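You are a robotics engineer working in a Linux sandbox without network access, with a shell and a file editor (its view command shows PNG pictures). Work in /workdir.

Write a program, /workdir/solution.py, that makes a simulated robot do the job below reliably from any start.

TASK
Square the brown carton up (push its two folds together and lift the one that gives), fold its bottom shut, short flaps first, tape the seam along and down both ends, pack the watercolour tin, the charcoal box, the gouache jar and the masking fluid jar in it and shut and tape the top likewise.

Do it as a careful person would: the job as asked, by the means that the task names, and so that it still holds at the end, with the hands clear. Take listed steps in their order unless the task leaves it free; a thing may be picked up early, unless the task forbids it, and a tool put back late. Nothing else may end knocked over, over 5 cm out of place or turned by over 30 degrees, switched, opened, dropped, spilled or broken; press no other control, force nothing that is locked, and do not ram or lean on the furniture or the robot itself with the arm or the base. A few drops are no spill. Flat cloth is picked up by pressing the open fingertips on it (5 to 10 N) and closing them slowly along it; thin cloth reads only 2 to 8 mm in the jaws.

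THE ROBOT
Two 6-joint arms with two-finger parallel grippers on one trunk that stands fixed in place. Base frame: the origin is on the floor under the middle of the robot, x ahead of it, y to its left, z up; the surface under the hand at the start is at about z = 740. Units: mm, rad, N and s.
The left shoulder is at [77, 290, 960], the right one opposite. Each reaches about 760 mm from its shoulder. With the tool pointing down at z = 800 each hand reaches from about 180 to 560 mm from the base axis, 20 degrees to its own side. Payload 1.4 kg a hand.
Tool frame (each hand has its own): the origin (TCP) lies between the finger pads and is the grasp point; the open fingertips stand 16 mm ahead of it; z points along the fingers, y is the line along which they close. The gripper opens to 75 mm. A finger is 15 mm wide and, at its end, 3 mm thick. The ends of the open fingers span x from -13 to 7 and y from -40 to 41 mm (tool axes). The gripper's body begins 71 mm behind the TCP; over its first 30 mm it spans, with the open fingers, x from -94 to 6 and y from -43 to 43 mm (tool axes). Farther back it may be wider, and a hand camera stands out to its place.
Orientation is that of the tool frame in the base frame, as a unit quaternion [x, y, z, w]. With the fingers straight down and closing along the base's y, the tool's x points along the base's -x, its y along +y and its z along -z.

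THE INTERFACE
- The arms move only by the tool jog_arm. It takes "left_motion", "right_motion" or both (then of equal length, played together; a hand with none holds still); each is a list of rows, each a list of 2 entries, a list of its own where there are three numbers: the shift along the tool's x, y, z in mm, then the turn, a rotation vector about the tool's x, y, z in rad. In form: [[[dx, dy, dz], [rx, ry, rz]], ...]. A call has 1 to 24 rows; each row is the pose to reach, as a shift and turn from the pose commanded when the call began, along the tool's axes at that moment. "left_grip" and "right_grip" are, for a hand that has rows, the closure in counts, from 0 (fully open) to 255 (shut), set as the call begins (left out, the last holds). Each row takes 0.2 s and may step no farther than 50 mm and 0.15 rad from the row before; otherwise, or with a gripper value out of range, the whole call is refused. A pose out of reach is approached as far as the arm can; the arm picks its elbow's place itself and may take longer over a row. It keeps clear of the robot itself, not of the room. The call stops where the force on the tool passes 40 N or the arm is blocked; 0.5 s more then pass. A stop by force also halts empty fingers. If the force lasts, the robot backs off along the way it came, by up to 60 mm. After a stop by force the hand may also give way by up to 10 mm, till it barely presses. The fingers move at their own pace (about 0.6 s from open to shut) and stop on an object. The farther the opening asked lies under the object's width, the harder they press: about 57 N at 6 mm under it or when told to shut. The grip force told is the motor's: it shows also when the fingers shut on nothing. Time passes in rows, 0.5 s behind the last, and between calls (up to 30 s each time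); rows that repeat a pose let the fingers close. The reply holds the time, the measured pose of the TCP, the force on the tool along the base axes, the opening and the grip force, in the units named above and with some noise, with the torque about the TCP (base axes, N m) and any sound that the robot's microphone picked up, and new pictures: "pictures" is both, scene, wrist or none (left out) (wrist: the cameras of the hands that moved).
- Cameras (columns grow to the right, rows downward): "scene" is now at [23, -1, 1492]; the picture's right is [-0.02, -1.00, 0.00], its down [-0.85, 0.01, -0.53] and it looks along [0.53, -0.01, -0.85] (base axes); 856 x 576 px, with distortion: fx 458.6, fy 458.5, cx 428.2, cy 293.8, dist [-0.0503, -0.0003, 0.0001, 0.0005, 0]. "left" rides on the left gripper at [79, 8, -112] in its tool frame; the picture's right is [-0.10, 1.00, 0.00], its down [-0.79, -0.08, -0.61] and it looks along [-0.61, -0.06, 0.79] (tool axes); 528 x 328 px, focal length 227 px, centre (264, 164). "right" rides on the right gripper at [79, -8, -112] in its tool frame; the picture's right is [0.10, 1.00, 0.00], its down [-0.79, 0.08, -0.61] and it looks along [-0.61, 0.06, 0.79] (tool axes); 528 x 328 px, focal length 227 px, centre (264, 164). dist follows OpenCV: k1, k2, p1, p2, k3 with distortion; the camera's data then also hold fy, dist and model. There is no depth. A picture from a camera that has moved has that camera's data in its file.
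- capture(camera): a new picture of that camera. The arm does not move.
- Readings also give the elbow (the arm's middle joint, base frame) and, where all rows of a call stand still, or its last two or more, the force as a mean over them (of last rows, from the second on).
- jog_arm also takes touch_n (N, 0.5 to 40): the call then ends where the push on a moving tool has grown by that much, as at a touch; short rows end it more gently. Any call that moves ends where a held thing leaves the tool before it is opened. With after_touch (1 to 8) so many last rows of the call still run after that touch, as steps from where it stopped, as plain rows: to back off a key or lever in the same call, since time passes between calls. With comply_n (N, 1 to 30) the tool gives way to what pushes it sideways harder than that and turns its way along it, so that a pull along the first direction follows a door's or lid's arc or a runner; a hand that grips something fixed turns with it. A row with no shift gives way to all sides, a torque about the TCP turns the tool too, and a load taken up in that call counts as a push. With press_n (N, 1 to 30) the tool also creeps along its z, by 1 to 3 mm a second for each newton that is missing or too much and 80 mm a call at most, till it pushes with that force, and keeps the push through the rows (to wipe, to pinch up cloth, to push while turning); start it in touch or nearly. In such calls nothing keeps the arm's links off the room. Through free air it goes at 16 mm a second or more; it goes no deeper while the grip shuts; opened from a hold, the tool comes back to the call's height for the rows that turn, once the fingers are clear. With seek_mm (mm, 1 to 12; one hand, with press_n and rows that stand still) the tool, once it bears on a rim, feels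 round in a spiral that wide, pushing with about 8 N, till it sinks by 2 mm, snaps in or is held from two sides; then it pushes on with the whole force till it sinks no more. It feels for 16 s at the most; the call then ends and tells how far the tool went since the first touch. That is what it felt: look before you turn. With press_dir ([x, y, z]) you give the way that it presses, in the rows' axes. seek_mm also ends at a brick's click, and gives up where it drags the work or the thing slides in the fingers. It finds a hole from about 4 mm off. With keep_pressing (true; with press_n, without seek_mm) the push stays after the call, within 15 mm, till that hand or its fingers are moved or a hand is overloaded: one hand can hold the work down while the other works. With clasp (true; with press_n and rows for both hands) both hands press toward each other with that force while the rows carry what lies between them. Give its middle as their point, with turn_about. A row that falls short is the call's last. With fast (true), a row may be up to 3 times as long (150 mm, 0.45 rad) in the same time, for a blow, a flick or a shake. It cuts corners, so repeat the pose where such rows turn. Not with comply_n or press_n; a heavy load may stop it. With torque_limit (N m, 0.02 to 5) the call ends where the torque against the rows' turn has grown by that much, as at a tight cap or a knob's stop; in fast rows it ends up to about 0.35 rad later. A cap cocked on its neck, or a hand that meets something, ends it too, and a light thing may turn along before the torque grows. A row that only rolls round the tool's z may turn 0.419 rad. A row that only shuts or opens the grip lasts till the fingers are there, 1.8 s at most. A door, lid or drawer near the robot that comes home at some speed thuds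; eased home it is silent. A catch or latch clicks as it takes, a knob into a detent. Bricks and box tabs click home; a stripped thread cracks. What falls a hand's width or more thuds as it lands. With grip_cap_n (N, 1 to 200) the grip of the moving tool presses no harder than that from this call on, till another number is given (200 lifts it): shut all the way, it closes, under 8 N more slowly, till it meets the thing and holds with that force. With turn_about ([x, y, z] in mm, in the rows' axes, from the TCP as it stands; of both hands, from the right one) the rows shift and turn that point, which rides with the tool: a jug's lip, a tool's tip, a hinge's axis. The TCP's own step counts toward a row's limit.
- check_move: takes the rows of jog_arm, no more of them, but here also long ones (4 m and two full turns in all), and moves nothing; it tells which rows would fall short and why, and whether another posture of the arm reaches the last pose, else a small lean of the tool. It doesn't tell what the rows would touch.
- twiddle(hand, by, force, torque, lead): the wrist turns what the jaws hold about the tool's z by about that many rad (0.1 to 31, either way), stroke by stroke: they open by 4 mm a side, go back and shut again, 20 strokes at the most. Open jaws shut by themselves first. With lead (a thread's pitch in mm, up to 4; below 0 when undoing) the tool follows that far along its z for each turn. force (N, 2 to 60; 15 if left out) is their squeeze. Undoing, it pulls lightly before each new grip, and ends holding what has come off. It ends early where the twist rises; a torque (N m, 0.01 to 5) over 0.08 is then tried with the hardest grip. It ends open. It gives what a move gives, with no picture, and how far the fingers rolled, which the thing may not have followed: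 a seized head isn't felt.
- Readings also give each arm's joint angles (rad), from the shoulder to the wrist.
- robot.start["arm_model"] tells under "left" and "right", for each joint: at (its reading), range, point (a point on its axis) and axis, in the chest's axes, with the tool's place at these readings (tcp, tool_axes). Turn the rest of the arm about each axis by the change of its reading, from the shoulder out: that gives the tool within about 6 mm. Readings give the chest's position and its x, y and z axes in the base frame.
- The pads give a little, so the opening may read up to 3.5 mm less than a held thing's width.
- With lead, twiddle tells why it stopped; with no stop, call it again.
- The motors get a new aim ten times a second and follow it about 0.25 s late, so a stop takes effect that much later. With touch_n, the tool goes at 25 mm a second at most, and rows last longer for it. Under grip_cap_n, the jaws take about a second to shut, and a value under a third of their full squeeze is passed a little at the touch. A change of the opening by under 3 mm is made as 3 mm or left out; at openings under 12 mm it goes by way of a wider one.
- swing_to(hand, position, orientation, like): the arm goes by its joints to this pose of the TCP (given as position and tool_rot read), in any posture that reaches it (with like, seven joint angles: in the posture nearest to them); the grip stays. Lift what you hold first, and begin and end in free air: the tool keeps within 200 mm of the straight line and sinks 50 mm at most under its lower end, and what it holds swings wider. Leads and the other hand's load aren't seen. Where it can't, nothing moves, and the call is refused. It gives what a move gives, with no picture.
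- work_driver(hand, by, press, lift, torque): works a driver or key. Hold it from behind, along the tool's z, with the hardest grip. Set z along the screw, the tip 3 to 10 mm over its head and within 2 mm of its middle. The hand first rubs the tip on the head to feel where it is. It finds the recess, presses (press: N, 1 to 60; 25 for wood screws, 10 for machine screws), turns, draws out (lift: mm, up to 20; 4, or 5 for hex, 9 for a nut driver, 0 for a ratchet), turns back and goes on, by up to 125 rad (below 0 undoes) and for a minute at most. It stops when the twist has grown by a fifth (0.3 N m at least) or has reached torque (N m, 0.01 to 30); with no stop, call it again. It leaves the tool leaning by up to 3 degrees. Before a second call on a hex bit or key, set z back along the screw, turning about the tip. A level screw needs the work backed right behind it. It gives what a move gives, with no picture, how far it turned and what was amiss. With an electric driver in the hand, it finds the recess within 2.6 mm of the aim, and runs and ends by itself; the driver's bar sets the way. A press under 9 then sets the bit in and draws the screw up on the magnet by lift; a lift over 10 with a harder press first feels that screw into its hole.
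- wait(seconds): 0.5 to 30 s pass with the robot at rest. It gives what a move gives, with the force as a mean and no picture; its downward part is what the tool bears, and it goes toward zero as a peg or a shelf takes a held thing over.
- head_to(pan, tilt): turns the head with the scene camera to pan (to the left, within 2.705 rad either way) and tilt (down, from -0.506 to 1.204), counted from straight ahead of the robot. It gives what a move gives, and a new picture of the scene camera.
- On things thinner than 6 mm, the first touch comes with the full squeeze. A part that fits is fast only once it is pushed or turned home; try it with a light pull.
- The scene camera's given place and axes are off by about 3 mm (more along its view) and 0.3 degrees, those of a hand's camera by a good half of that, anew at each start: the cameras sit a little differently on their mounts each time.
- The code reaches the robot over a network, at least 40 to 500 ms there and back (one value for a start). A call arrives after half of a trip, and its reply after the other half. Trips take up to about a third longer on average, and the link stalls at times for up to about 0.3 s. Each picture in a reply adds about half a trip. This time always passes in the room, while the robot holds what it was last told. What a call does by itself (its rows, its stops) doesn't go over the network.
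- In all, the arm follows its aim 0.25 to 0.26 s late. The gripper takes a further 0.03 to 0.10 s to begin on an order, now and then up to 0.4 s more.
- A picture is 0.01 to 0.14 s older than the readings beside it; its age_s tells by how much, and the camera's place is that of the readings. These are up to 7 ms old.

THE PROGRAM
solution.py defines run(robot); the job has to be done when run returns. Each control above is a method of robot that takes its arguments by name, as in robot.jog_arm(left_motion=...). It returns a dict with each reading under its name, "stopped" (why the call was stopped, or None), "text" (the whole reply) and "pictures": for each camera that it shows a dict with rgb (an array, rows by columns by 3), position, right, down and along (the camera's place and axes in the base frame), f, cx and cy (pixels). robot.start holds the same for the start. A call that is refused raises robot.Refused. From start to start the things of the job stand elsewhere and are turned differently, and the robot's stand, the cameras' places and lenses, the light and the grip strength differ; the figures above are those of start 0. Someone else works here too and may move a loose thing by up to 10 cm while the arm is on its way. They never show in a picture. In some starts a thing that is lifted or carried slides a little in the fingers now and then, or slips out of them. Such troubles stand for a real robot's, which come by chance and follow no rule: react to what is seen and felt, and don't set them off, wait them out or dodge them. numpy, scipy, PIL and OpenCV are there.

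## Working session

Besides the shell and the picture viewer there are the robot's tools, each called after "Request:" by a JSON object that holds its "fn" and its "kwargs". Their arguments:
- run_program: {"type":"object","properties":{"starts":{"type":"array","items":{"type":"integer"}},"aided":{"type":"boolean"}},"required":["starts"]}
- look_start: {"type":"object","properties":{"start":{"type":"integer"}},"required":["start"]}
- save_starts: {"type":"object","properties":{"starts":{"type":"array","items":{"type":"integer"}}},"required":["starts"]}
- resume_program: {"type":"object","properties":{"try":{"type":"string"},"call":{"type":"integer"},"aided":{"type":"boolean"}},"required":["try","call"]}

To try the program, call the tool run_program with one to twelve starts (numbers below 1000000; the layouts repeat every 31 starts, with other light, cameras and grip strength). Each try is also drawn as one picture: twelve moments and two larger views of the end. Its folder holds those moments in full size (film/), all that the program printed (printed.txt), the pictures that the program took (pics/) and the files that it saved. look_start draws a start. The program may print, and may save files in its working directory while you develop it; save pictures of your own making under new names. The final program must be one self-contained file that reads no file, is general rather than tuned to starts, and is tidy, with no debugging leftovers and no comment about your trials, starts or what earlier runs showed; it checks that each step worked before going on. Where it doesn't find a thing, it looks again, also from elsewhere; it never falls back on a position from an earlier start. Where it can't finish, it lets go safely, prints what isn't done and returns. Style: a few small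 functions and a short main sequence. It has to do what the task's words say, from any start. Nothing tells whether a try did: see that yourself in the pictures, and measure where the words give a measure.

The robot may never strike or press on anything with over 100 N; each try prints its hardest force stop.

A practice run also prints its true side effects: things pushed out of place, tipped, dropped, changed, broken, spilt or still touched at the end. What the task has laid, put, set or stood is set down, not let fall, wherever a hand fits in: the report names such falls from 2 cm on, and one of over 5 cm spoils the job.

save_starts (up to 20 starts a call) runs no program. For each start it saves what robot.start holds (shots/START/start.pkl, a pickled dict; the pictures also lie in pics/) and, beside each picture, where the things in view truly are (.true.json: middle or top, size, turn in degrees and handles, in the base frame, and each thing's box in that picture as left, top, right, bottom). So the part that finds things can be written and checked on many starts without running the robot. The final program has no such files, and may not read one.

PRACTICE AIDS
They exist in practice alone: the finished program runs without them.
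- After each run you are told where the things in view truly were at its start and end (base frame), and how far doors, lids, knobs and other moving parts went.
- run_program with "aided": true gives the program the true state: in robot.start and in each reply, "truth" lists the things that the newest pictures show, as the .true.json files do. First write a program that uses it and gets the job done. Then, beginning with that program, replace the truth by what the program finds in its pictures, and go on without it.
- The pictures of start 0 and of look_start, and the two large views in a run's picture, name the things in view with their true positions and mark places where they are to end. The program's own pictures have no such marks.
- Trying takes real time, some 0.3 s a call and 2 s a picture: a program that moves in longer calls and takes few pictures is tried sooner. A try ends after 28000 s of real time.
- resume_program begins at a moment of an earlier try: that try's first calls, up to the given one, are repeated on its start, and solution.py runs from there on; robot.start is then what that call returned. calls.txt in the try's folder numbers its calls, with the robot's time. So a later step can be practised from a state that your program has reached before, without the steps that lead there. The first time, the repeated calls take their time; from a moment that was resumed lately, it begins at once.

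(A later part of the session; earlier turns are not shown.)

View /workdir/dev/sheet0.png

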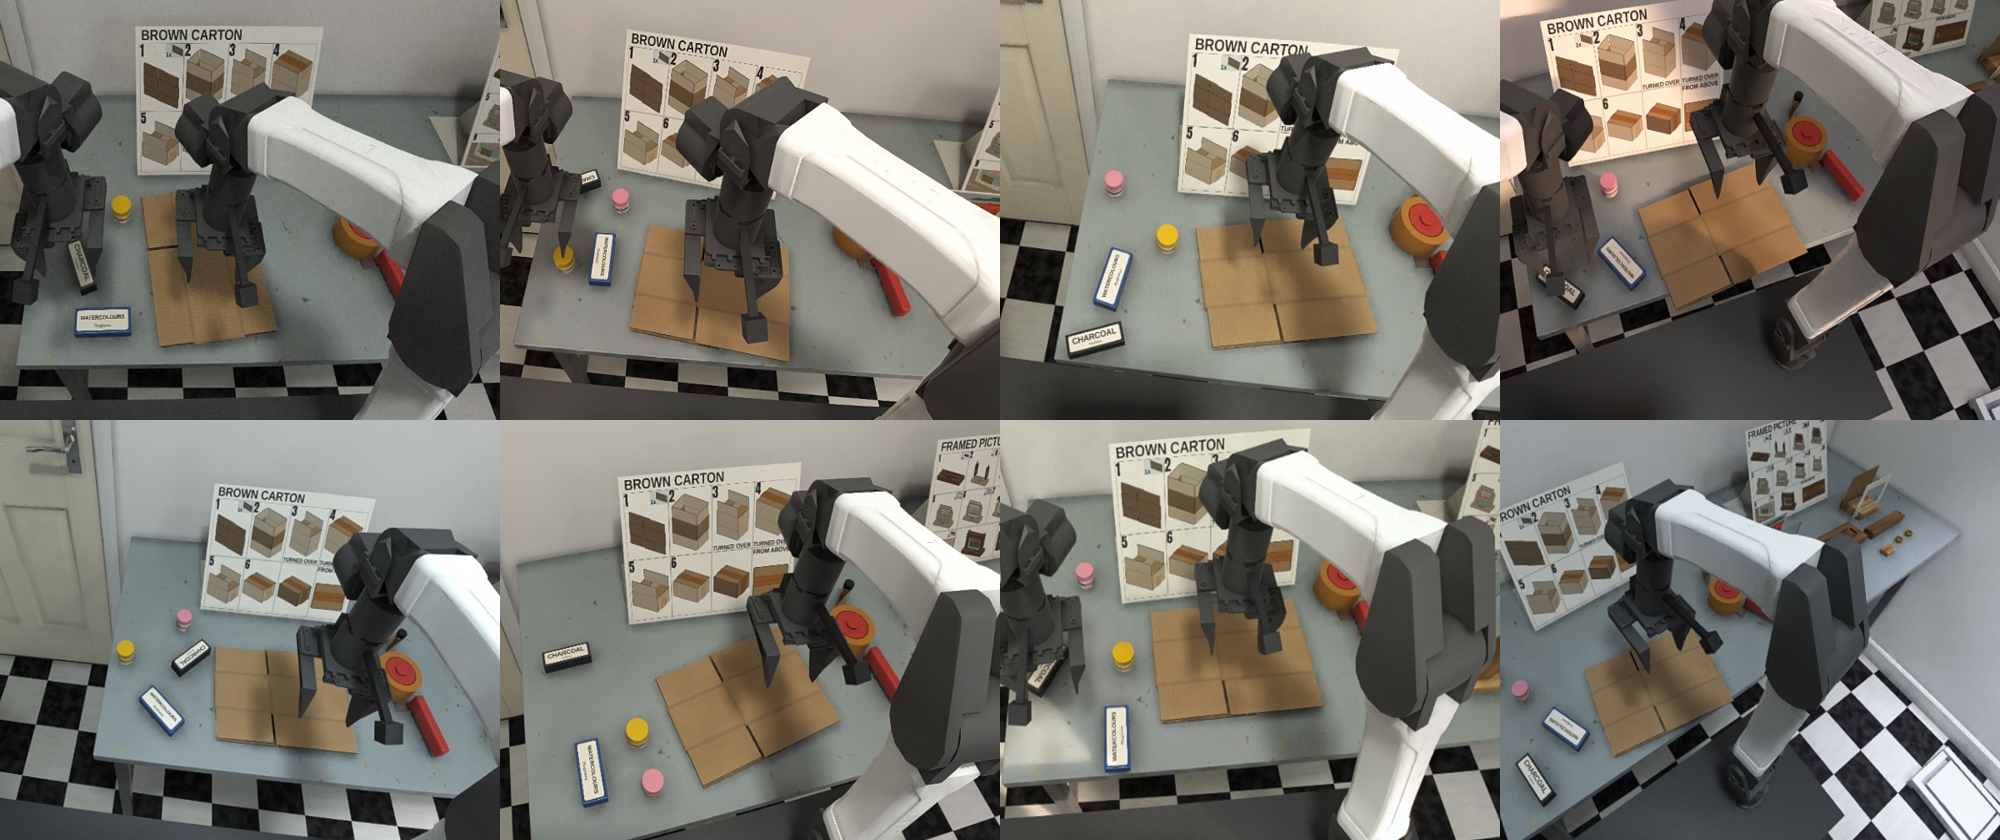

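```bash
cd /workdir; python3 - <<'E'
import json
for s in [4,13]:
    T={}
    for c in ['scene','left','right']:
        for t in json.load(open(f'shots/{s}/pics/000_{c}.true.json'))['things']: T[t['name']]=t
    for t in T.values():
        t.pop('box',None); print(t)
    print()
E
cat > solution.py <<'E'
import numpy as np
def run(robot):
    robot.swing_to(hand='left', position=[250,450,1000], orientation=[0,1,0,0])
    robot.swing_to(hand='right', position=[120,-600,1000], orientation=[0,1,0,0])
    for pan,tilt in [(0,0.9),(0,0.6),(-0.5,0.9),(-0.9,0.7),(0.5,0.9)]:
        r=robot.head_to(pan=pan,tilt=tilt)
        print(r['text'])
        print(r.get('truth'))
E
```

```text
{'name': 'brown carton', 'centre': [482.0, -230.0, 742.0], 'size': [200.0, 101.0, 4.0], 'yaw': -90.0, 'tilt': 0, 'foot_top_z': [740.0, 743.0]}
{'name': 'watercolour tin', 'centre': [411.0, 2.0, 751.0], 'size': [50.0, 115.0, 22.0], 'yaw': 138.0, 'tilt': 0, 'foot_top_z': [740.0, 762.0]}
{'name': 'brown carton inside', 'top': [437.0, -230.0, 813.0], 'size': [188.0, 128.0], 'yaw': -90.0}
{'name': 'charcoal box', 'centre': [556.0, -67.0, 753.0], 'size': [36.0, 110.0, 26.0], 'yaw': 43.0, 'tilt': 0, 'foot_top_z': [740.0, 766.0]}
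{'name': 'gouache jar', 'centre': [544.0, 108.0, 761.0], 'size': [45.0, 45.0, 42.0], 'yaw': -131.0, 'tilt': 0, 'foot_top_z': [740.0, 782.0]}
{'name': 'masking fluid jar', 'centre': [659.0, -42.0, 761.0], 'size': [41.0, 41.0, 42.0], 'yaw': -160.0, 'tilt': 0, 'foot_top_z': [740.0, 782.0]}
{'name': 'brown carton front bottom flap', 'centre': [396.0, -230.0, 742.0], 'handles': [[368.0, -198.0, 742.0]], 'moves': 'turns', 'axis': [0.0, 1.0, 0.0], 'pivot': [431.0, -230.0, 742.0], 'now': 0.0, 'shut_open': [90.0, 0.0]}
{'name': 'brown carton left bottom flap', 'centre': [400.0, -200.0, 748.0], 'handles': [[372.0, -222.0, 749.0]], 'moves': 'turns', 'axis': [0.0, -1.0, 0.03], 'pivot': [435.0, -200.0, 748.0], 'now': 0.0, 'shut_open': [90.0, 0.0]}
{'name': 'brown carton back bottom flap', 'centre': [396.0, -370.0, 751.0], 'handles': [[368.0, -402.0, 751.0]], 'moves': 'turns', 'axis': [0.0, -1.0, 0.0], 'pivot': [431.0, -370.0, 751.0], 'now': 0.0, 'shut_open': [90.0, 0.0]}
{'name': 'brown carton left wall', 'centre': [482.0, -200.0, 748.0], 'moves': 'turns', 'axis': [-1.0, 0.0, 0.0], 'pivot': [482.0, -270.0, 749.0], 'now': 2.0, 'shut_open': [90.0, 0.0]}
{'name': 'brown carton back wall', 'centre': [482.0, -370.0, 751.0], 'moves': 'turns', 'axis': [-1.0, 0.0, 0.0], 'pivot': [482.0, -470.0, 749.0], 'now': 178.0, 'shut_open': [90.0, 0.0]}
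{'name': 'brown carton left top flap', 'centre': [564.0, -200.0, 748.0], 'handles': [[592.0, -200.0, 748.0]], 'moves': 'turns', 'axis': [0.0, 1.0, -0.03], 'pivot': [529.0, -200.0, 748.0], 'now': 0.0, 'shut_open': [90.0, 0.0]}
{'name': 'brown carton front top flap', 'centre': [568.0, -230.0, 742.0], 'handles': [[596.0, -230.0, 742.0]], 'moves': 'turns', 'axis': [0.0, -1.0, 0.0], 'pivot': [533.0, -230.0, 742.0], 'now': 0.0, 'shut_open': [90.0, 0.0]}
{'name': 'brown carton back top flap', 'centre': [568.0, -370.0, 751.0], 'handles': [[596.0, -370.0, 751.0]], 'moves': 'turns', 'axis': [0.0, 1.0, 0.0], 'pivot': [533.0, -370.0, 751.0], 'now': 0.0, 'shut_open': [90.0, 0.0]}

{'name': 'watercolour tin', 'centre': [296.0, -10.0, 751.0], 'size': [50.0, 115.0, 22.0], 'yaw': 78.0, 'tilt': 0, 'foot_top_z': [740.0, 762.0]}
{'name': 'brown carton inside', 'top': [337.0, -180.0, 813.0], 'size': [188.0, 128.0], 'yaw': -90.0}
{'name': 'charcoal box', 'centre': [373.0, 98.0, 753.0], 'size': [36.0, 110.0, 26.0], 'yaw': -140.0, 'tilt': 0, 'foot_top_z': [740.0, 766.0]}
{'name': 'gouache jar', 'centre': [426.0, -14.0, 761.0], 'size': [45.0, 45.0, 42.0], 'yaw': 150.0, 'tilt': 0, 'foot_top_z': [740.0, 782.0]}
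{'name': 'masking fluid jar', 'centre': [534.0, 46.0, 761.0], 'size': [41.0, 41.0, 42.0], 'yaw': -113.0, 'tilt': 0, 'foot_top_z': [740.0, 782.0]}
{'name': 'brown carton back wall', 'centre': [382.0, -320.0, 751.0], 'moves': 'turns', 'axis': [-1.0, 0.0, 0.0], 'pivot': [382.0, -420.0, 749.0], 'now': 178.0, 'shut_open': [90.0, 0.0]}
{'name': 'brown carton back bottom flap', 'centre': [296.0, -320.0, 751.0], 'handles': [[268.0, -352.0, 751.0]], 'moves': 'turns', 'axis': [0.0, -1.0, 0.0], 'pivot': [331.0, -320.0, 751.0], 'now': 0.0, 'shut_open': [90.0, 0.0]}
{'name': 'brown carton back top flap', 'centre': [468.0, -320.0, 751.0], 'handles': [[496.0, -320.0, 751.0]], 'moves': 'turns', 'axis': [0.0, 1.0, 0.0], 'pivot': [433.0, -320.0, 751.0], 'now': 0.0, 'shut_open': [90.0, 0.0]}
{'name': 'brown carton front bottom flap', 'centre': [296.0, -180.0, 742.0], 'handles': [[268.0, -148.0, 742.0]], 'moves': 'turns', 'axis': [0.0, 1.0, 0.0], 'pivot': [331.0, -180.0, 742.0], 'now': 0.0, 'shut_open': [90.0, 0.0]}
{'name': 'brown carton left wall', 'centre': [382.0, -150.0, 748.0], 'moves': 'turns', 'axis': [-1.0, 0.0, 0.0], 'pivot': [382.0, -220.0, 749.0], 'now': 2.0, 'shut_open': [90.0, 0.0]}
{'name': 'brown carton left bottom flap', 'centre': [300.0, -150.0, 748.0], 'handles': [[272.0, -172.0, 749.0]], 'moves': 'turns', 'axis': [0.0, -1.0, 0.03], 'pivot': [335.0, -150.0, 748.0], 'now': 0.0, 'shut_open': [90.0, 0.0]}
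{'name': 'brown carton front top flap', 'centre': [468.0, -180.0, 742.0], 'handles': [[496.0, -180.0, 742.0]], 'moves': 'turns', 'axis': [0.0, -1.0, 0.0], 'pivot': [433.0, -180.0, 742.0], 'now': 0.0, 'shut_open': [90.0, 0.0]}
{'name': 'brown carton left top flap', 'centre': [464.0, -150.0, 748.0], 'handles': [[492.0, -150.0, 748.0]], 'moves': 'turns', 'axis': [0.0, 1.0, -0.03], 'pivot': [429.0, -150.0, 748.0], 'now': 0.0, 'shut_open': [90.0, 0.0]}
{'name': 'red tape gun', 'centre': [416.0, -566.0, 769.0], 'size': [307.0, 125.0, 58.0], 'yaw': 10.0, 'tilt': 0, 'foot_top_z': [740.0, 798.0], 'handles': [[327.0, -599.0, 769.0]]}
{'name': 'carton leaflet', 'centre': [716.0, -250.0, 873.0], 'size': [420.0, 193.0, 265.0], 'yaw': -90.0, 'tilt': 0, 'foot_top_z': [740.0, 1005.0]}
```

Request:
{"fn": "run_program", "kwargs": {"starts": [13], "aided": true}}

```text
start 13: the program ran to its end; ended at 10 s after 7 calls; force stops 0; side effects: none; picture: runs/004_start13/film.png
truly, at the start (base frame, mm): watercolour tin middle [296.0, -10.0, 751.0], turned 78.0 degrees; brown carton inside top [337.0, -180.0, 813.0], turned -90.0 degrees; charcoal box middle [373.0, 98.0, 753.0], turned -140.0 degrees; gouache jar middle [426.0, -14.0, 761.0], turned 150.0 degrees; masking fluid jar middle [534.0, 46.0, 761.0], turned -113.0 degrees; brown carton back wall middle [382.0, -320.0, 751.0], turned to 178.0 degrees (shut 90.0, open 0.0); brown carton back bottom flap middle [296.0, -320.0, 751.0], turned to 0.0 degrees (shut 90.0, open 0.0); brown carton back top flap middle [468.0, -320.0, 751.0], turned to 0.0 degrees (shut 90.0, open 0.0); brown carton front bottom flap middle [296.0, -180.0, 742.0], turned to 0.0 degrees (shut 90.0, open 0.0); brown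 carton left wall middle [382.0, -150.0, 748.0], turned to 2.0 degrees (shut 90.0, open 0.0); brown carton left bottom flap middle [300.0, -150.0, 748.0], turned to 0.0 degrees (shut 90.0, open 0.0); brown carton front top flap middle [468.0, -180.0, 742.0], turned to 0.0 degrees (shut 90.0, open 0.0); brown carton left top flap middle [464.0, -150.0, 748.0], turned to 0.0 degrees (shut 90.0, open 0.0); red tape gun middle [416.0, -566.0, 769.0], turned 10.0 degrees; carton leaflet middle [716.0, -250.0, 873.0], turned -90.0 degrees
truly, at the end (base frame, mm): brown carton middle [382.0, -180.0, 742.0], turned -90.0 degrees; watercolour tin middle [296.0, -10.0, 751.0], turned 78.0 degrees; brown carton inside top [337.0, -180.0, 813.0], turned -90.0 degrees; charcoal box middle [373.0, 98.0, 753.0], turned -140.0 degrees; gouache jar middle [426.0, -14.0, 761.0], turned 150.0 degrees; masking fluid jar middle [534.0, 46.0, 761.0], turned -113.0 degrees; frame side middle [322.0, -804.0, 827.0], turned -90.0 degrees; brown carton right bottom flap middle [300.0, -350.0, 744.0], turned to -0.0 degrees (shut 90.0, open 0.0); red tape gun middle [416.0, -566.0, 769.0], turned 10.0 degrees; frame side middle [322.0, -871.0, 827.0], turned 90.0 degrees; brown carton back bottom flap middle [296.0, -320.0, 751.0], turned to 0.0 degrees (shut 90.0, open 0.0); wooden holder middle [322.0, -837.0, 753.0], turned -90.0 degrees; brown carton back wall middle [382.0, -320.0, 751.0], turned to 178.0 degrees (shut 90.0, open 0.0)
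truly, parts that move: brown carton back wall turns from 90 (shut) to 0 (open) degrees: 178 at the start, 178 to 178 on the way, 178 at the end; brown carton back bottom flap turns from 90 (shut) to 0 (open) degrees: 0 at the start, 0 to 0 on the way, 0 at the end; brown carton back top flap turns from 90 (shut) to 0 (open) degrees: 0 at the start, 0 to 0 on the way, 0 at the end; brown carton front bottom flap turns from 90 (shut) to 0 (open) degrees: 0 at the start, 0 to 0 on the way, 0 at the end; brown carton left wall turns from 90 (shut) to 0 (open) degrees: 2 at the start, 2 to 2 on the way, 2 at the end; brown carton left bottom flap turns from 90 (shut) to 0 (open) degrees: 0 at the start, 0 to 0 on the way, 0 at the end; brown carton front top flap turns from 90 (shut) to 0 (open) degrees: 0 at the start, 0 to 0 on the way, 0 at the end; brown carton left top flap turns from 90 (shut) to 0 (open) degrees: 0 at the start, 0 to 0 on the way, 0 at the end
 [90.0, 0.0]}, {'name': 'wooden holder', 'centre': [322.0, -837.0, 753.0], 'size': [130.0, 70.0, 26.0], 'yaw': -90.0, 'tilt': 0, 'foot_top_z': [740.0, 766.0]}, {'name': 'brown carton back wall', 'centre': [382.0, -320.0, 751.0], 'moves': 'turns', 'axis': [-1.0, 0.0, 0.0], 'pivot': [382.0, -420.0, 749.0], 'now': 178.0, 'shut_open': [90.0, 0.0]}]
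clock: 10.3
left_position: [250.8, 451.4, 1003.2]
left_tool_rot: [-0.003, 1.0, 0.007, 0.003]
left_contact_force: [0.6, 0.3, 0.9]
left_moment: [0.02, 0.02, -0.01]
left_width: 75.0
left_grip_force: 0.0
left_joint angles: [-0.569, 0.019, 0.0, 1.714, 1.396, 1.58, -0.562]
left_elbow: [80.9, 313.0, 1224.0]
right_position: [119.9, -600.4, 993.2]
right_tool_rot: [0.005, 1.0, 0.008, -0.003]
right_contact_force: [-0.8, -0.5, -1.2]
right_moment: [-0.03, 0.0, 0.0]
right_width: 75.0
right_grip_force: 0.2
right_joint angles: [-1.237, 0.192, 0.0, 1.564, 1.401, 1.573, -1.229]
right_elbow: [83.1, -366.1, 1219.1]
chest position: [0.1, -0.0, 960.3]
chest axes: [[1.0, 0.0, 0.0], [0.0, 1.0, 0.0], [0.0, 0.0, 1.0]]
head pan, tilt: [0.501, 0.901]
[{'name': 'brown carton', 'centre': [382.0, -180.0, 742.0], 'size': [200.0, 101.0, 4.0], 'yaw': -90.0, 'tilt': 0, 'foot_top_z': [740.0, 743.0]}, {'name': 'watercolour tin', 'centre': [296.0, -10.0, 751.0], 'size': [50.0, 115.0, 22.0], 'yaw': 78.0, 'tilt': 0, 'foot_top_z': [740.0, 762.0]}, {'name': 'brown carton inside', 'top': [337.0, -180.0, 813.0], 'size': [188.0, 128.0], 'yaw': -90.0}, {'name': 'charcoal box', 'centre': [373.0, 98.0, 753.0], 'size': [36.0, 110.0, 26.0], 'yaw': -140.0, 'tilt': 0, 'foot_top_z': [740.0, 766.0]}, {'name': 'gouache jar', 'centre': [426.0, -14.0, 761.0], 'size': [45.0, 45.0, 42.0], 'yaw': 150.0, 'tilt': 0, 'foot_top_z': [740.0, 782.0]}, {'name': 'masking fluid jar', 'centre': [534.0, 46.0, 761.0], 'size': [41.0, 41.0, 42.0], 'yaw': -113.0, 'tilt': 0, 'foot_top_z': [740.0, 782.0]}, {'name': 'red tape gun', 'centre': [416.0, -566.0, 769.0], 'size': [307.0, 125.0, 58.0], 'yaw': 10.0, 'tilt': 0, 'foot_top_z': [740.0, 798.0], 'handles': [[327.0, -599.0, 769.0]]}, {'name': 'brown carton back bottom flap', 'centre': [296.0, -320.0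, 751.0], 'handles': [[268.0, -352.0, 751.0]], 'moves': 'turns', 'axis': [0.0, -1.0, 0.0], 'pivot': [331.0, -320.0, 751.0], 'now': 0.0, 'shut_open': [90.0, 0.0]}, {'name': 'brown carton back wall', 'centre': [382.0, -320.0, 751.0], 'moves': 'turns', 'axis': [-1.0, 0.0, 0.0], 'pivot': [382.0, -420.0, 749.0], 'now': 178.0, 'shut_open': [90.0, 0.0]}]
```

```bash
cd /workdir; ls -R runs/004_start13 | head -50; cat runs/004_start13/calls.txt
```

```text
runs/004_start13:
calls.txt
film
film.png
pics
printed.txt
solution.py

runs/004_start13/film:
00_0s.png
01_4s.png
02_4s.png
03_5s.png
04_5s.png
05_7s.png
06_7s.png
07_8s.png
08_8s.png
09_10s.png
10_10s.png
11_10s.png

runs/004_start13/pics:
000_left.json
000_left.png
000_right.json
000_right.png
000_scene.json
000_scene.png
003_scene.json
003_scene.png
004_scene.json
004_scene.png
005_scene.json
005_scene.png
006_scene.json
006_scene.png
007_scene.json
007_scene.png
1 1.1 s swing_to
2 2.7 s swing_to
3 3.9 s head_to
4 5.3 s head_to
5 6.8 s head_to
6 8.2 s head_to
7 10.3 s head_to
```

View /workdir/runs/004_start13/film.png

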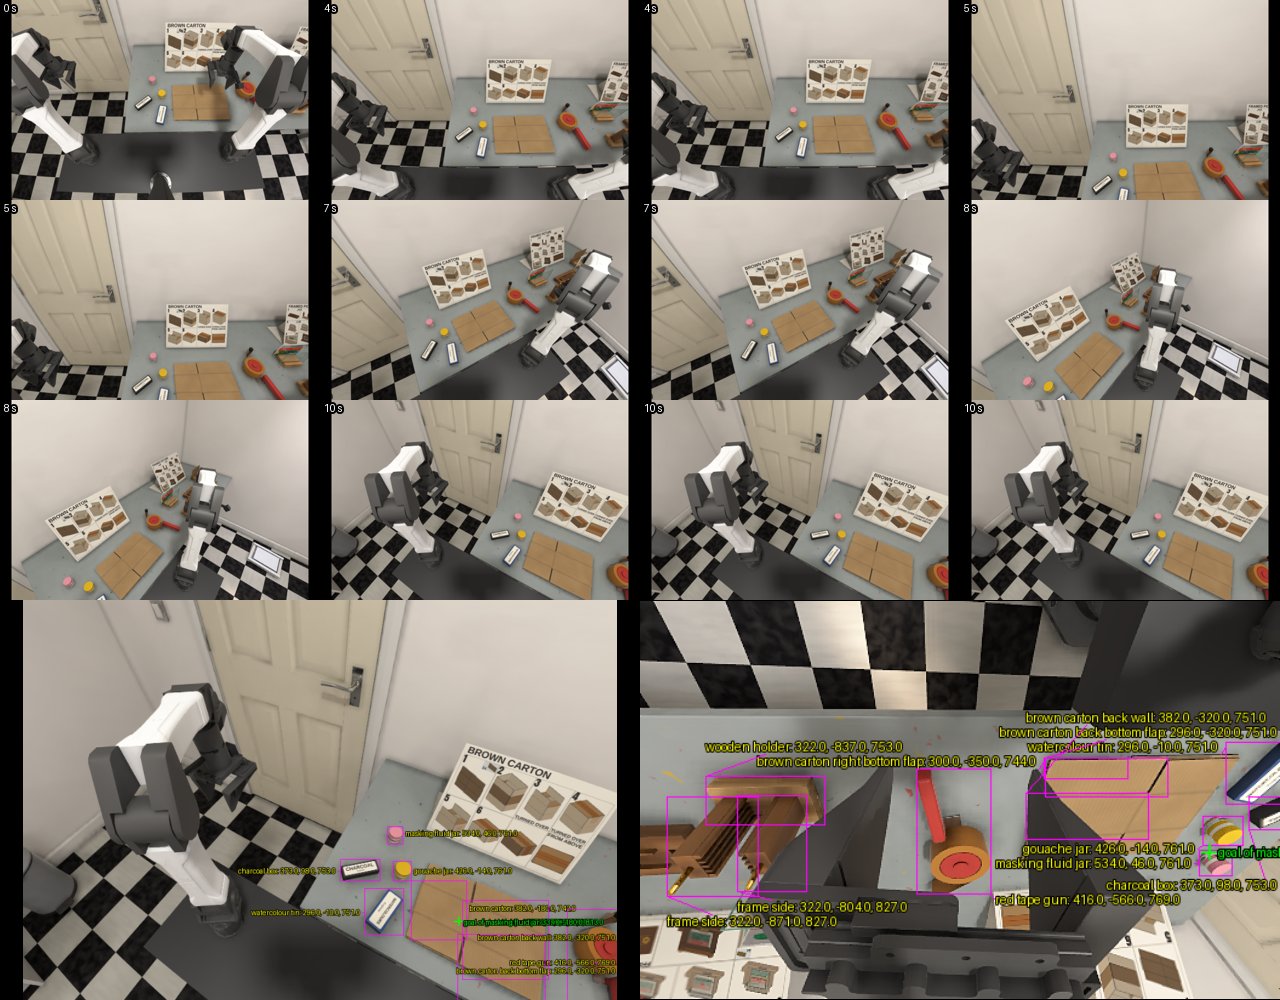

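```bash
cd /workdir; python3 - <<'E'
from PIL import Image
im=Image.open('runs/004_start13/pics/003_scene.png')
a=im.crop((440,160,660,310)).resize((1320,900),Image.LANCZOS); a.save('dev/a.png')
a=im.crop((460,300,820,480)).resize((1440,720),Image.LANCZOS); a.save('dev/b.png')
E
```

```text
(no output)
```

View /workdir/dev/a.png

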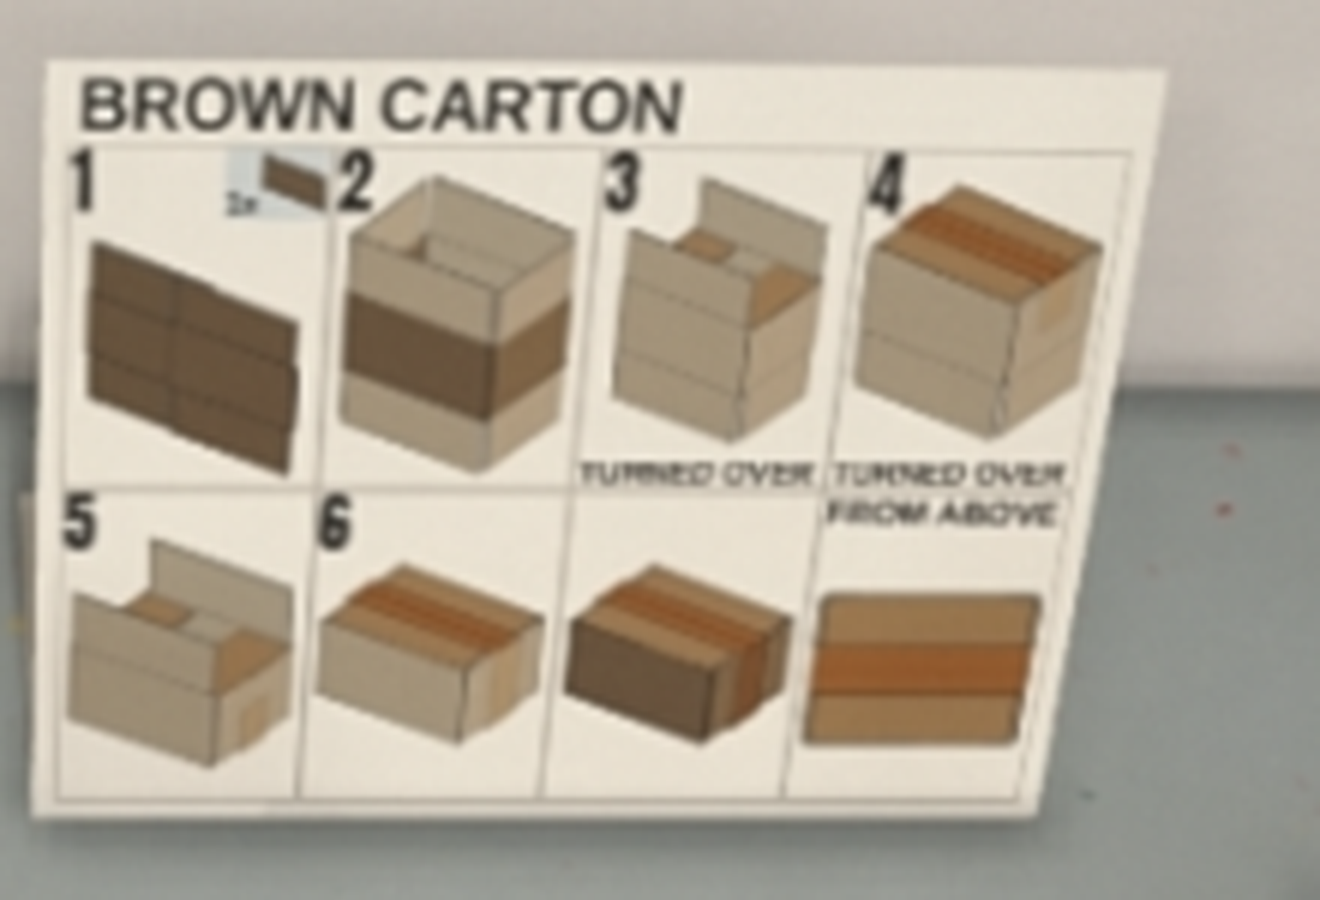

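View /workdir/dev/b.png

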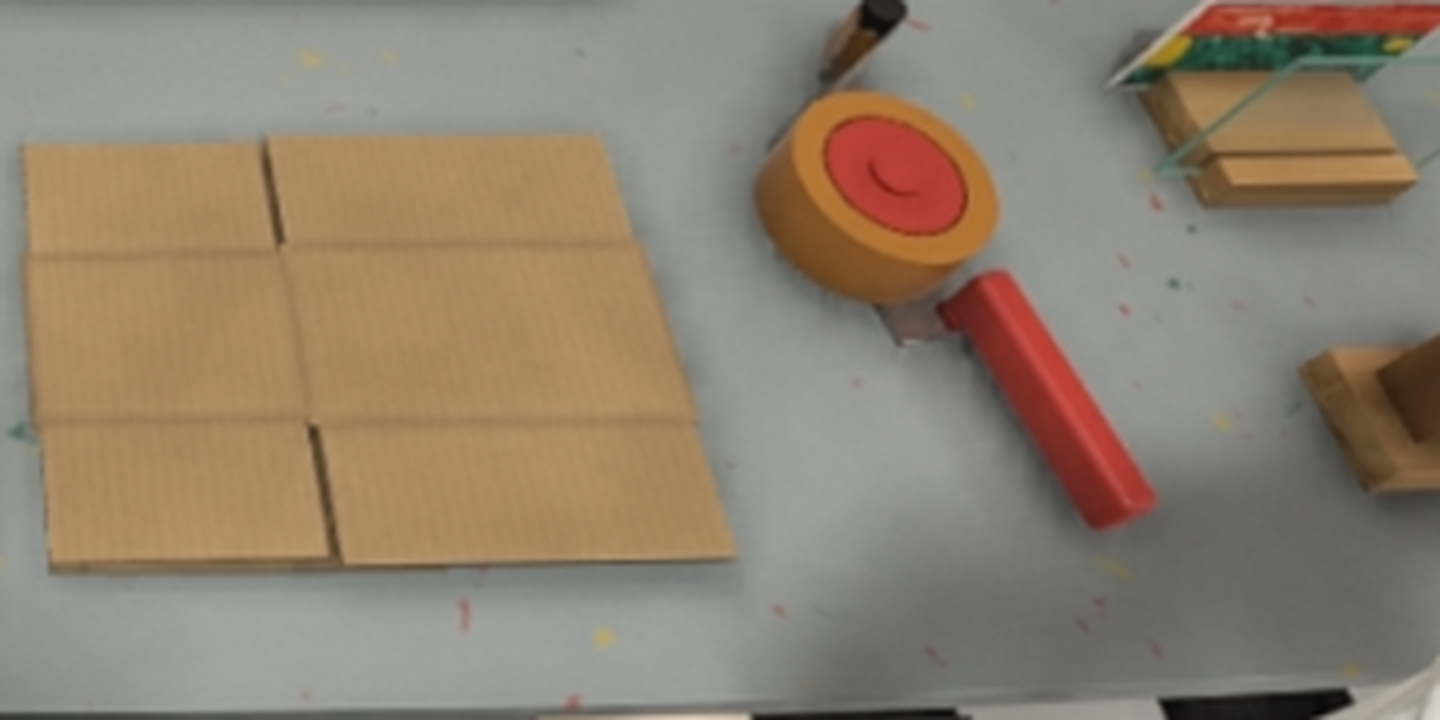

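```bash
cd /workdir; cat > dev/k0.py <<'E'
import pickle,numpy as np
from scipy.spatial.transform import Rotation as Ro
np.set_printoptions(precision=3,suppress=True,linewidth=200)
for s in [0,1,5]:
  st=pickle.load(open(f'shots/{s}/start.pkl','rb'))
  for h in ['left','right']:
    m=st['arm_model'][h]
    P=np.array(m['point']);A=np.array(m['axis']);t=np.array(m['tcp']);R=np.array(m['tool_axes']).T
    q0=np.array([0,0,0,np.pi/2,0,np.pi/2,0])
    for j in [0,1,3,4,5,6]:
        r=Ro.from_rotvec(A[j]/np.linalg.norm(A[j])*(q0[j]-m['at'][j])).as_matrix()
        P[j+1:]=(P[j+1:]-P[j])@r.T+P[j];A[j+1:]=A[j+1:]@r.T;t=r@(t-P[j])+P[j];R=r@R
    print(s,h);print(np.c_[P,A][[0,1,3,4,5,6]]);print(t,R.ravel())
E
python3 dev/k0.py
```

```text
0 left
[[ 60.    300.    -40.9     0.      0.     -1.   ]
 [ 80.014 300.001   0.     -0.      1.      0.   ]
 [ 79.976 299.931 264.014  -0.      1.     -0.   ]
 [324.948 299.978 324.002  -0.      1.     -0.   ]
 [398.948 300.03  363.533   0.      0.      1.   ]
 [434.252 299.996 324.039  -1.     -0.      0.   ]]
[565.252 299.976 280.012] [-0. -0.  1.  0.  1.  0. -1. -0. -0.]
0 right
[[  60.    -300.     -40.9      0.       0.       1.   ]
 [  79.981 -299.989   -0.       0.       1.       0.   ]
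 [  79.995 -299.978  264.013    0.       1.       0.   ]
 [ 325.032 -299.938  323.943    0.       1.       0.   ]
 [ 398.96  -300.016  363.441   -0.       0.      -1.   ]
 [ 434.334 -300.029  323.939    1.       0.      -0.   ]]
[ 565.272 -299.988  279.93 ] [-0. -0.  1. -0.  1.  0. -1.  0. -0.]
1 left
[[ 60.    300.    -40.9     0.      0.     -1.   ]
 [ 80.028 299.953   0.     -0.      1.      0.   ]
 [ 80.046 300.013 263.991  -0.      1.      0.   ]
 [325.007 300.024 323.968  -0.      1.      0.   ]
 [399.046 300.049 363.481   0.      0.      1.   ]
 [434.308 300.055 323.987  -1.     -0.      0.   ]]
[565.328 299.986 279.939] [-0. -0.  1. -0.  1.  0. -1. -0. -0.]
1 right
[[  60.    -300.     -40.9      0.       0.       1.   ]
 [  79.99  -299.95     0.      -0.       1.       0.   ]
 [  79.991 -299.955  263.958   -0.       1.       0.   ]
 [ 324.996 -299.977  324.002   -0.       1.       0.   ]
 [ 398.996 -299.982  363.494   -0.      -0.      -1.   ]
 [ 434.299 -299.979  323.97     1.      -0.      -0.   ]]
[ 565.35  -299.936  279.999] [-0.  0.  1. -0.  1. -0. -1. -0. -0.]
5 left
[[ 60.    300.    -40.9     0.      0.     -1.   ]
 [ 80.012 299.977   0.      0.      1.      0.   ]
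 [ 80.025 299.962 263.956   0.      1.      0.   ]
 [324.987 299.954 323.976   0.      1.      0.   ]
 [398.963 299.997 363.47   -0.      0.      1.   ]
 [434.301 299.923 324.053  -1.      0.      0.   ]]
[565.295 299.922 280.05 ] [ 0.  0.  1. -0.  1. -0. -1. -0. -0.]
5 right
[[  60.    -300.     -40.9      0.       0.       1.   ]
 [  79.99  -299.928    0.       0.       1.       0.   ]
 [  80.013 -299.948  264.019    0.       1.      -0.   ]
 [ 325.023 -299.98   323.999    0.       1.      -0.   ]
 [ 399.023 -299.988  363.492   -0.       0.      -1.   ]
 [ 434.325 -300.009  323.959    1.       0.       0.   ]]
[ 565.373 -300.002  279.997] [ 0. -0.  1. -0.  1.  0. -1. -0.  0.]
```

```bash
cd /workdir; cat > dev/lib0.py <<'E'
import numpy as np
import cv2
from scipy.spatial.transform import Rotation

TABLE = 740.0
UP = np.array([0.0, 0.0, 1.0])
LIMITS = np.array([[-2.583, 3.019], [-1.535, 2.059], [0.035, 3.054], [-1.535, 1.535], [0.035, 3.106], [-2.059, 2.059]])


def unit(v):
    v = np.asarray(v, float)
    return v / np.linalg.norm(v)


def rot(axis, angle):
    return Rotation.from_rotvec(unit(axis) * angle).as_matrix()


def rotvec(R):
    return Rotation.from_matrix(R).as_rotvec()


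def pose(p=(0, 0, 0), R=None):
    T = np.eye(4)
    T[:3, 3] = p
    if R is not None:
        T[:3, :3] = R
    return T


def axes(z, x=None, y=None):
    """Rotation with the given z axis and its x (or y) axis as near as can be to the given one."""
    z = unit(z)
    x = np.cross(y, z) if x is None else np.asarray(x, float)
    x = unit(x - z * (x @ z))
    return np.column_stack([x, np.cross(z, x), z])


def at(T, p):
    return np.asarray(p, float) @ T[:3, :3].T + T[:3, 3]


def inv(T):
    return pose(-T[:3, :3].T @ T[:3, 3], T[:3, :3].T)


def blend(A, B, s):
    R = A[:3, :3] @ Rotation.from_rotvec(s * rotvec(A[:3, :3].T @ B[:3, :3])).as_matrix()
    return pose(A[:3, 3] + s * (B[:3, 3] - A[:3, 3]), R)


def Rx(a):
    c, s = np.cos(a), np.sin(a)
    return np.array([[1, 0, 0], [0, c, -s], [0, s, c]])


def Ry(a):
    c, s = np.cos(a), np.sin(a)
    return np.array([[c, 0, s], [0, 1, 0], [-s, 0, c]])


def Rz(a):
    c, s = np.cos(a), np.sin(a)
    return np.array([[c, -s, 0], [s, c, 0], [0, 0, 1]])


TOOL0 = np.array([[0.0, 0, 1], [0, 1, 0], [-1, 0, 0]])


def chain(side, q):
    """Shoulder, elbow, wrist pitch and wrist yaw points, and the tool's pose. side: +1 left, -1 right."""
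    R = Rz(-side * q[0])
    p0 = np.array([60, 300 * side, 960.0]) + R @ [20, 0, 0]
    p1 = p0 + R @ Ry(q[1]) @ [0, 0, 264]
    p2 = p1 + R @ Ry(q[1] + q[2] - np.pi / 2) @ [245, 0, 60]
    R = R @ Ry(q[1] + q[2] - np.pi / 2 + q[3])
    p3 = p2 + R @ [74, 0, 0]
    R = R @ Rz(side * (q[4] - np.pi / 2)) @ Rx(-side * q[5]) @ TOOL0
    return np.array([p0, p1, p2, p3]), pose(p3 + R @ [44, 0, 166.3], R)


def fk(side, q):
    return chain(side, q)[1]


def ik(side, T):
    """Joint angles for a tool pose (limits not applied), or None if it is too far."""
    w = at(T, [-44, 0, -166.3]) - [60, 300 * side, 960]
    yaw = np.arctan2(w[1], w[0])
    M = Rz(-yaw) @ T[:3, :3] @ TOOL0.T
    side_turn = np.arcsin(np.clip(M[1, 0], -1, 1))
    pitch = np.arctan2(-M[2, 0], M[0, 0])
    N = (Ry(pitch) @ Rz(side_turn)).T @ M
    roll = np.arctan2(N[2, 1], N[1, 1])
    r, h = np.hypot(w[0], w[1]) - 20 - 74 * np.cos(pitch), w[2] + 74 * np.sin(pitch)
    fore = np.hypot(245, 60)
    c = (r * r + h * h - 264 ** 2 - fore ** 2) / (2 * 264 * fore)
    if abs(c) > 1:
        return None
    bend = np.arccos(c)
    q1 = np.arctan2(r, h) - np.arctan2(fore * np.sin(bend), 264 + fore * c)
    q2 = bend + np.arctan2(60, 245)
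    return np.array([-side * yaw, q1, q2, pitch - q1 - q2 + np.pi / 2, np.pi / 2 + side * side_turn, -side * roll])


def slack(side, T):
    """How far (rad) the pose keeps from the nearest joint limit; below 0 it is out of reach."""
    q = ik(side, T)
    if q is None:
        return -1.0
    return min((q - LIMITS[:, 0]).min(), (LIMITS[:, 1] - q).min(), q[2] - 0.3)
E
cat > dev/t1.py <<'E'
import sys,pickle; sys.path.insert(0,'dev')
from lib0 import *
np.set_printoptions(precision=3,suppress=True,linewidth=200)
for s in range(6):
  st=pickle.load(open(f'shots/{s}/start.pkl','rb'))
  for h,sd in [('left',1),('right',-1)]:
    q=np.delete(st[h+'_joint angles'],2)
    T=pose(st[h+'_position'],Rotation.from_quat(st[h+'_tool_rot']).as_matrix())
    print(fk(sd,q)[:3,3]-T[:3,3],rotvec(fk(sd,q)[:3,:3].T@T[:3,:3]),ik(sd,T)-q)
    c=st['pictures'][h]; C=inv(T)@pose(c['position'],np.c_[c['right'],c['down'],c['along']])
    if s<3: print(C[:3].T.ravel(),c['f'])
E
python3 dev/t1.py
```

```text
[ 0.343  0.212 -0.265] [ 0. -0.  0.] [ 0.001 -0.001  0.     0.     0.     0.001]
[  -0.098    0.995    0.      -0.787   -0.078   -0.612   -0.609   -0.06     0.791   78.757    7.597 -111.715] 227.1
[-0.058 -0.03   0.162] [-0.     0.001  0.   ] [-0.     0.001 -0.    -0.    -0.001 -0.   ]
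[   0.097    0.995   -0.001   -0.786    0.076   -0.614   -0.611    0.06     0.79    79.255   -7.29  -111.909] 227.1
[ 0.162 -0.21  -0.187] [-0.    -0.001 -0.002] [-0.    -0.002  0.002 -0.001  0.001  0.002]
[  -0.099    0.995   -0.001   -0.787   -0.079   -0.612   -0.609   -0.06     0.791   78.761    7.516 -111.57 ] 227.1
[ 0.093 -0.031  0.031] [ 0.001  0.    -0.002] [ 0.001  0.    -0.     0.     0.001 -0.001]
[   0.096    0.995   -0.002   -0.786    0.075   -0.613   -0.61     0.061    0.79    79.035   -7.445 -112.04 ] 227.1
[-0.104  0.098  0.32 ] [ 0.002  0.001 -0.002] [-0.001  0.002 -0.002  0.001 -0.002  0.001]
[  -0.099    0.995   -0.002   -0.786   -0.08    -0.614   -0.611   -0.059    0.79    79.304    7.766 -111.485] 227.1
[-0.387  0.187  0.062] [-0.     0.001  0.003] [-0.002  0.002 -0.002  0.001 -0.001  0.001]
[   0.098    0.995   -0.      -0.786    0.077   -0.614   -0.611    0.06     0.79    79.043   -7.647 -112.213] 227.1
[ 0.022  0.372 -0.17 ] [ 0.    -0.     0.001] [ 0.001  0.001 -0.002  0.001  0.    -0.   ]
[ 0.109  0.05  -0.255] [ 0.001 -0.001 -0.001] [ 0.001 -0.001 -0.     0.001  0.001 -0.   ]
[-0.024 -0.469 -0.012] [-0.002 -0.    -0.   ] [-0.    -0.    -0.    -0.001  0.002 -0.   ]
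[-0.166  0.122 -0.191] [ 0.001 -0.002 -0.   ] [ 0.    -0.001 -0.    -0.001  0.001  0.   ]
[-0.027  0.497  0.141] [-0.     0.001  0.001] [0.002 0.    0.    0.    0.001 0.001]
[ 0.204 -0.028 -0.066] [-0. -0.  0.] [-0.    -0.001  0.001  0.    -0.    -0.   ]
```

```bash
cd /workdir; cat > dev/lib1.py <<'E'

import pickle, os
np.set_printoptions(precision=2, suppress=True, linewidth=200)
SIDE = {'left': 1, 'right': -1}
CAM = {'left': pose([79, 7.6, -111.8], np.array([[-.098, .995, 0], [-.787, -.078, -.612], [-.609, -.06, .791]]).T),
       'right': pose([79, -7.6, -111.8], np.array([[.098, .995, 0], [-.787, .078, -.612], [-.609, .06, .791]]).T)}
DOWN = axes([0, 0, -1], [-1, 0, 0])


class Rig:
    def __init__(s, robot, cmd=None):
        s.robot = robot
        s.r = robot.start
        s.log = []
        s.cmd = cmd or {h: s.read(h) for h in SIDE}
        s.n = 0

    def read(s, h):
        return pose(s.r[h + '_position'], Rotation.from_quat(s.r[h + '_tool_rot']).as_matrix())

    def call(s, name, **kw):
        s.r = getattr(s.robot, name)(**kw)
        s.n += 1
        s.log.append((name, kw, {k: v for k, v in s.r.items() if k != 'pictures'}, {h: s.cmd[h].copy() for h in SIDE}))
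        return s.r

    def save(s):
        pickle.dump(s.log, open('log.pkl', 'wb'))

    def swing(s, h, T):
        s.cmd[h] = T
        return s.call('swing_to', hand=h, position=T[:3, 3].tolist(), orientation=Rotation.from_matrix(T[:3, :3]).as_quat().tolist())

    def move(s, left=None, right=None, step=40, turn=0.13, hold=0, **kw):
        way = {h: [s.cmd[h]] + (list(p) if isinstance(p, list) else [p]) for h, p in (('left', left), ('right', right)) if p is not None}
        n = max(len(w) for w in way.values())
        for w in way.values():
            w += [w[-1]] * (n - len(w))
        rows = {h: [] for h in way}
        for i in range(n - 1):
            k = max(max(np.linalg.norm(w[i + 1][:3, 3] - w[i][:3, 3]) / step, np.linalg.norm(rotvec(w[i][:3, :3].T @ w[i + 1][:3, :3])) / turn) for w in way.values())
            k = max(1, int(np.ceil(k - 1e-6)))
            for h, w in way.items():
                rows[h] += [blend(w[i], w[i + 1], j / k) for j in range(1, k + 1)]
        for h in way:
            rows[h] += [rows[h][-1]] * hold
        total = len(rows[h])
        pics = kw.pop('pictures', None)
        for a in range(0, total, 24):
            args = dict(kw)
            if pics and a + 24 >= total:
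                args['pictures'] = pics
            off = {}
            for h in way:
                off[h] = s.cmd[h][:3, 3] - s.read(h)[:3, 3]
                rel = [inv(s.cmd[h]) @ T for T in rows[h][a:a + 24]]
                args[h + '_motion'] = [[T[:3, 3].tolist(), rotvec(T[:3, :3]).tolist()] for T in rel]
                s.cmd[h] = rows[h][a:a + 24][-1]
            s.call('jog_arm', **args)
            if s.r['stopped']:
                print('STOPPED', s.n, s.r['stopped'])
                for h in way:
                    s.cmd[h] = s.read(h)
                break
        return s.r

    def grip(s, h, width, **kw):
        return s.move(**{h: s.cmd[h], h + '_grip': int(round(255 * (1 - width / 75)))}, hold=2, **kw)

    def show(s, tag='', hands=SIDE):
        for h in hands:
            T = s.read(h)
            print(tag, s.n, h, 'p', T[:3, 3], 'off', T[:3, 3] - s.cmd[h][:3, 3], 'deg', np.degrees(rotvec(T[:3, :3] @ s.cmd[h][:3, :3].T)),
                  'F', s.r[h + '_contact_force'], 'w', s.r[h + '_width'])

    def truth(s, r=None):
        return {t['name'].replace('brown carton ', ''): t for t in (r or s.r).get('truth', [])}

    def angles(s):
        print('   ', s.n, {k: t['now'] for k, t in s.truth().items() if 'now' in t})


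def view(h, eye, target, xdir):
    """Tool pose putting the camera at eye and the target a little above the picture's middle."""
    eye = np.array(eye, float)
    z = unit(np.array(target) - eye)
    R = axes(z, y=-np.array(xdir, float)) @ Rx(-0.25)
    return pose(eye, R) @ inv(CAM[h])
E
cat > dev/b.sh <<'E'
#!/bin/bash
cd /workdir; cat dev/lib0.py dev/lib1.py "$@" > solution.py; python3 -c "import ast;ast.parse(open('solution.py').read())"
E
chmod +x dev/b.sh
cat > dev/t2.py <<'E'
import sys; sys.path.insert(0,'dev')
exec(open('dev/lib0.py').read()+open('dev/lib1.py').read())
# search for reachable views of gun head in start 13
tg=np.array([520,-535,770.])
for az in range(0,360,30):
  for el in (20,35,55,80):
    d=np.array([np.cos(np.radians(az))*np.cos(np.radians(el)),np.sin(np.radians(az))*np.cos(np.radians(el)),np.sin(np.radians(el))])
    best=None
    for ro in range(0,360,15):
      x=axes(-d,[0,0,1.])@[np.cos(np.radians(ro)),np.sin(np.radians(ro)),0]
      T=view('right',tg+190*d,tg,x)
      pts=at(T,[[0,40,16],[0,-40,16],[-94,43,-71],[-94,-43,-71],[100,0,-112]])
      sc=slack(-1,T)
      if pts[:,2].min()>815 and sc>0.05 and (best is None or sc>best[0]): best=(sc,ro,T[:3,3])
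    if best: print(az,el,best)
E
python3 dev/t2.py
```

```text
60 55 (np.float64(0.1567867908502858), 180, array([ 524.23, -527.32,  832.05]))
90 55 (np.float64(0.3192683214185117), 180, array([ 519.82, -526.24,  832.05]))
120 55 (np.float64(0.4257688792794774), 180, array([ 515.46, -527.5 ,  832.05]))
150 55 (np.float64(0.45754077151029526), 180, array([ 512.32, -530.77,  832.05]))
180 55 (np.float64(0.40828614273026687), 180, array([ 511.24, -535.18,  832.05]))
210 55 (np.float64(0.2819044647316509), 180, array([ 512.5 , -539.54,  832.05]))
240 55 (np.float64(0.08013321867483647), 180, array([ 515.77, -542.68,  832.05]))
```

```bash
cd /workdir; cat > dev/e1.py <<'E'

def run(robot):
    g = Rig(robot)
    g.swing('left', pose([250,450,1000], DOWN))
    g.swing('right', pose([400,-500,950], DOWN))
    def look(tg, az, el, dist):
        tg=np.array(tg,float)
        d=np.array([np.cos(np.radians(az))*np.cos(np.radians(el)),np.sin(np.radians(az))*np.cos(np.radians(el)),np.sin(np.radians(el))])
        best=None
        for ro in range(0,360,15):
            x=axes(-d,[0,0,1.])@[np.cos(np.radians(ro)),np.sin(np.radians(ro)),0]
            T=view('right',tg+dist*d,tg,x)
            pts=at(T,[[0,40,16],[0,-40,16],[-94,43,-71],[-94,-43,-71],[100,0,-112]])
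            sc=slack(-1,T)
            if pts[:,2].min()>815 and sc>0.05 and (best is None or sc>best[0]): best=(sc,ro,T)
        if best:
            g.move(right=best[2],hold=2,pictures='wrist'); g.show(str((az,el)),['right'])
        else: print('none',az,el)
    look([520,-535,770],180,80,210)
    look([520,-535,770],90,55,200)
    look([520,-535,770],130,55,200)
    look([520,-535,770],240,55,200)
    look([520,-535,770],50,55,200)
    look([430,-550,770],100,50,210)
    look([350,-590,770],180,80,210)
    look([350,-590,770],100,50,200)
    look([430,-550,770],250,55,220)
    g.move(right=pose([400,-400,950], DOWN))
    g.move(right=pose([450,-250,900], axes([1,0,-0.1],[0,0,1.])) if 0 else view('right',[420,-250,950],[716,-250,873],[0,1,0]),hold=2,pictures='wrist')
    g.save()
E
dev/b.sh dev/e1.py
```

```text
(no output)
```

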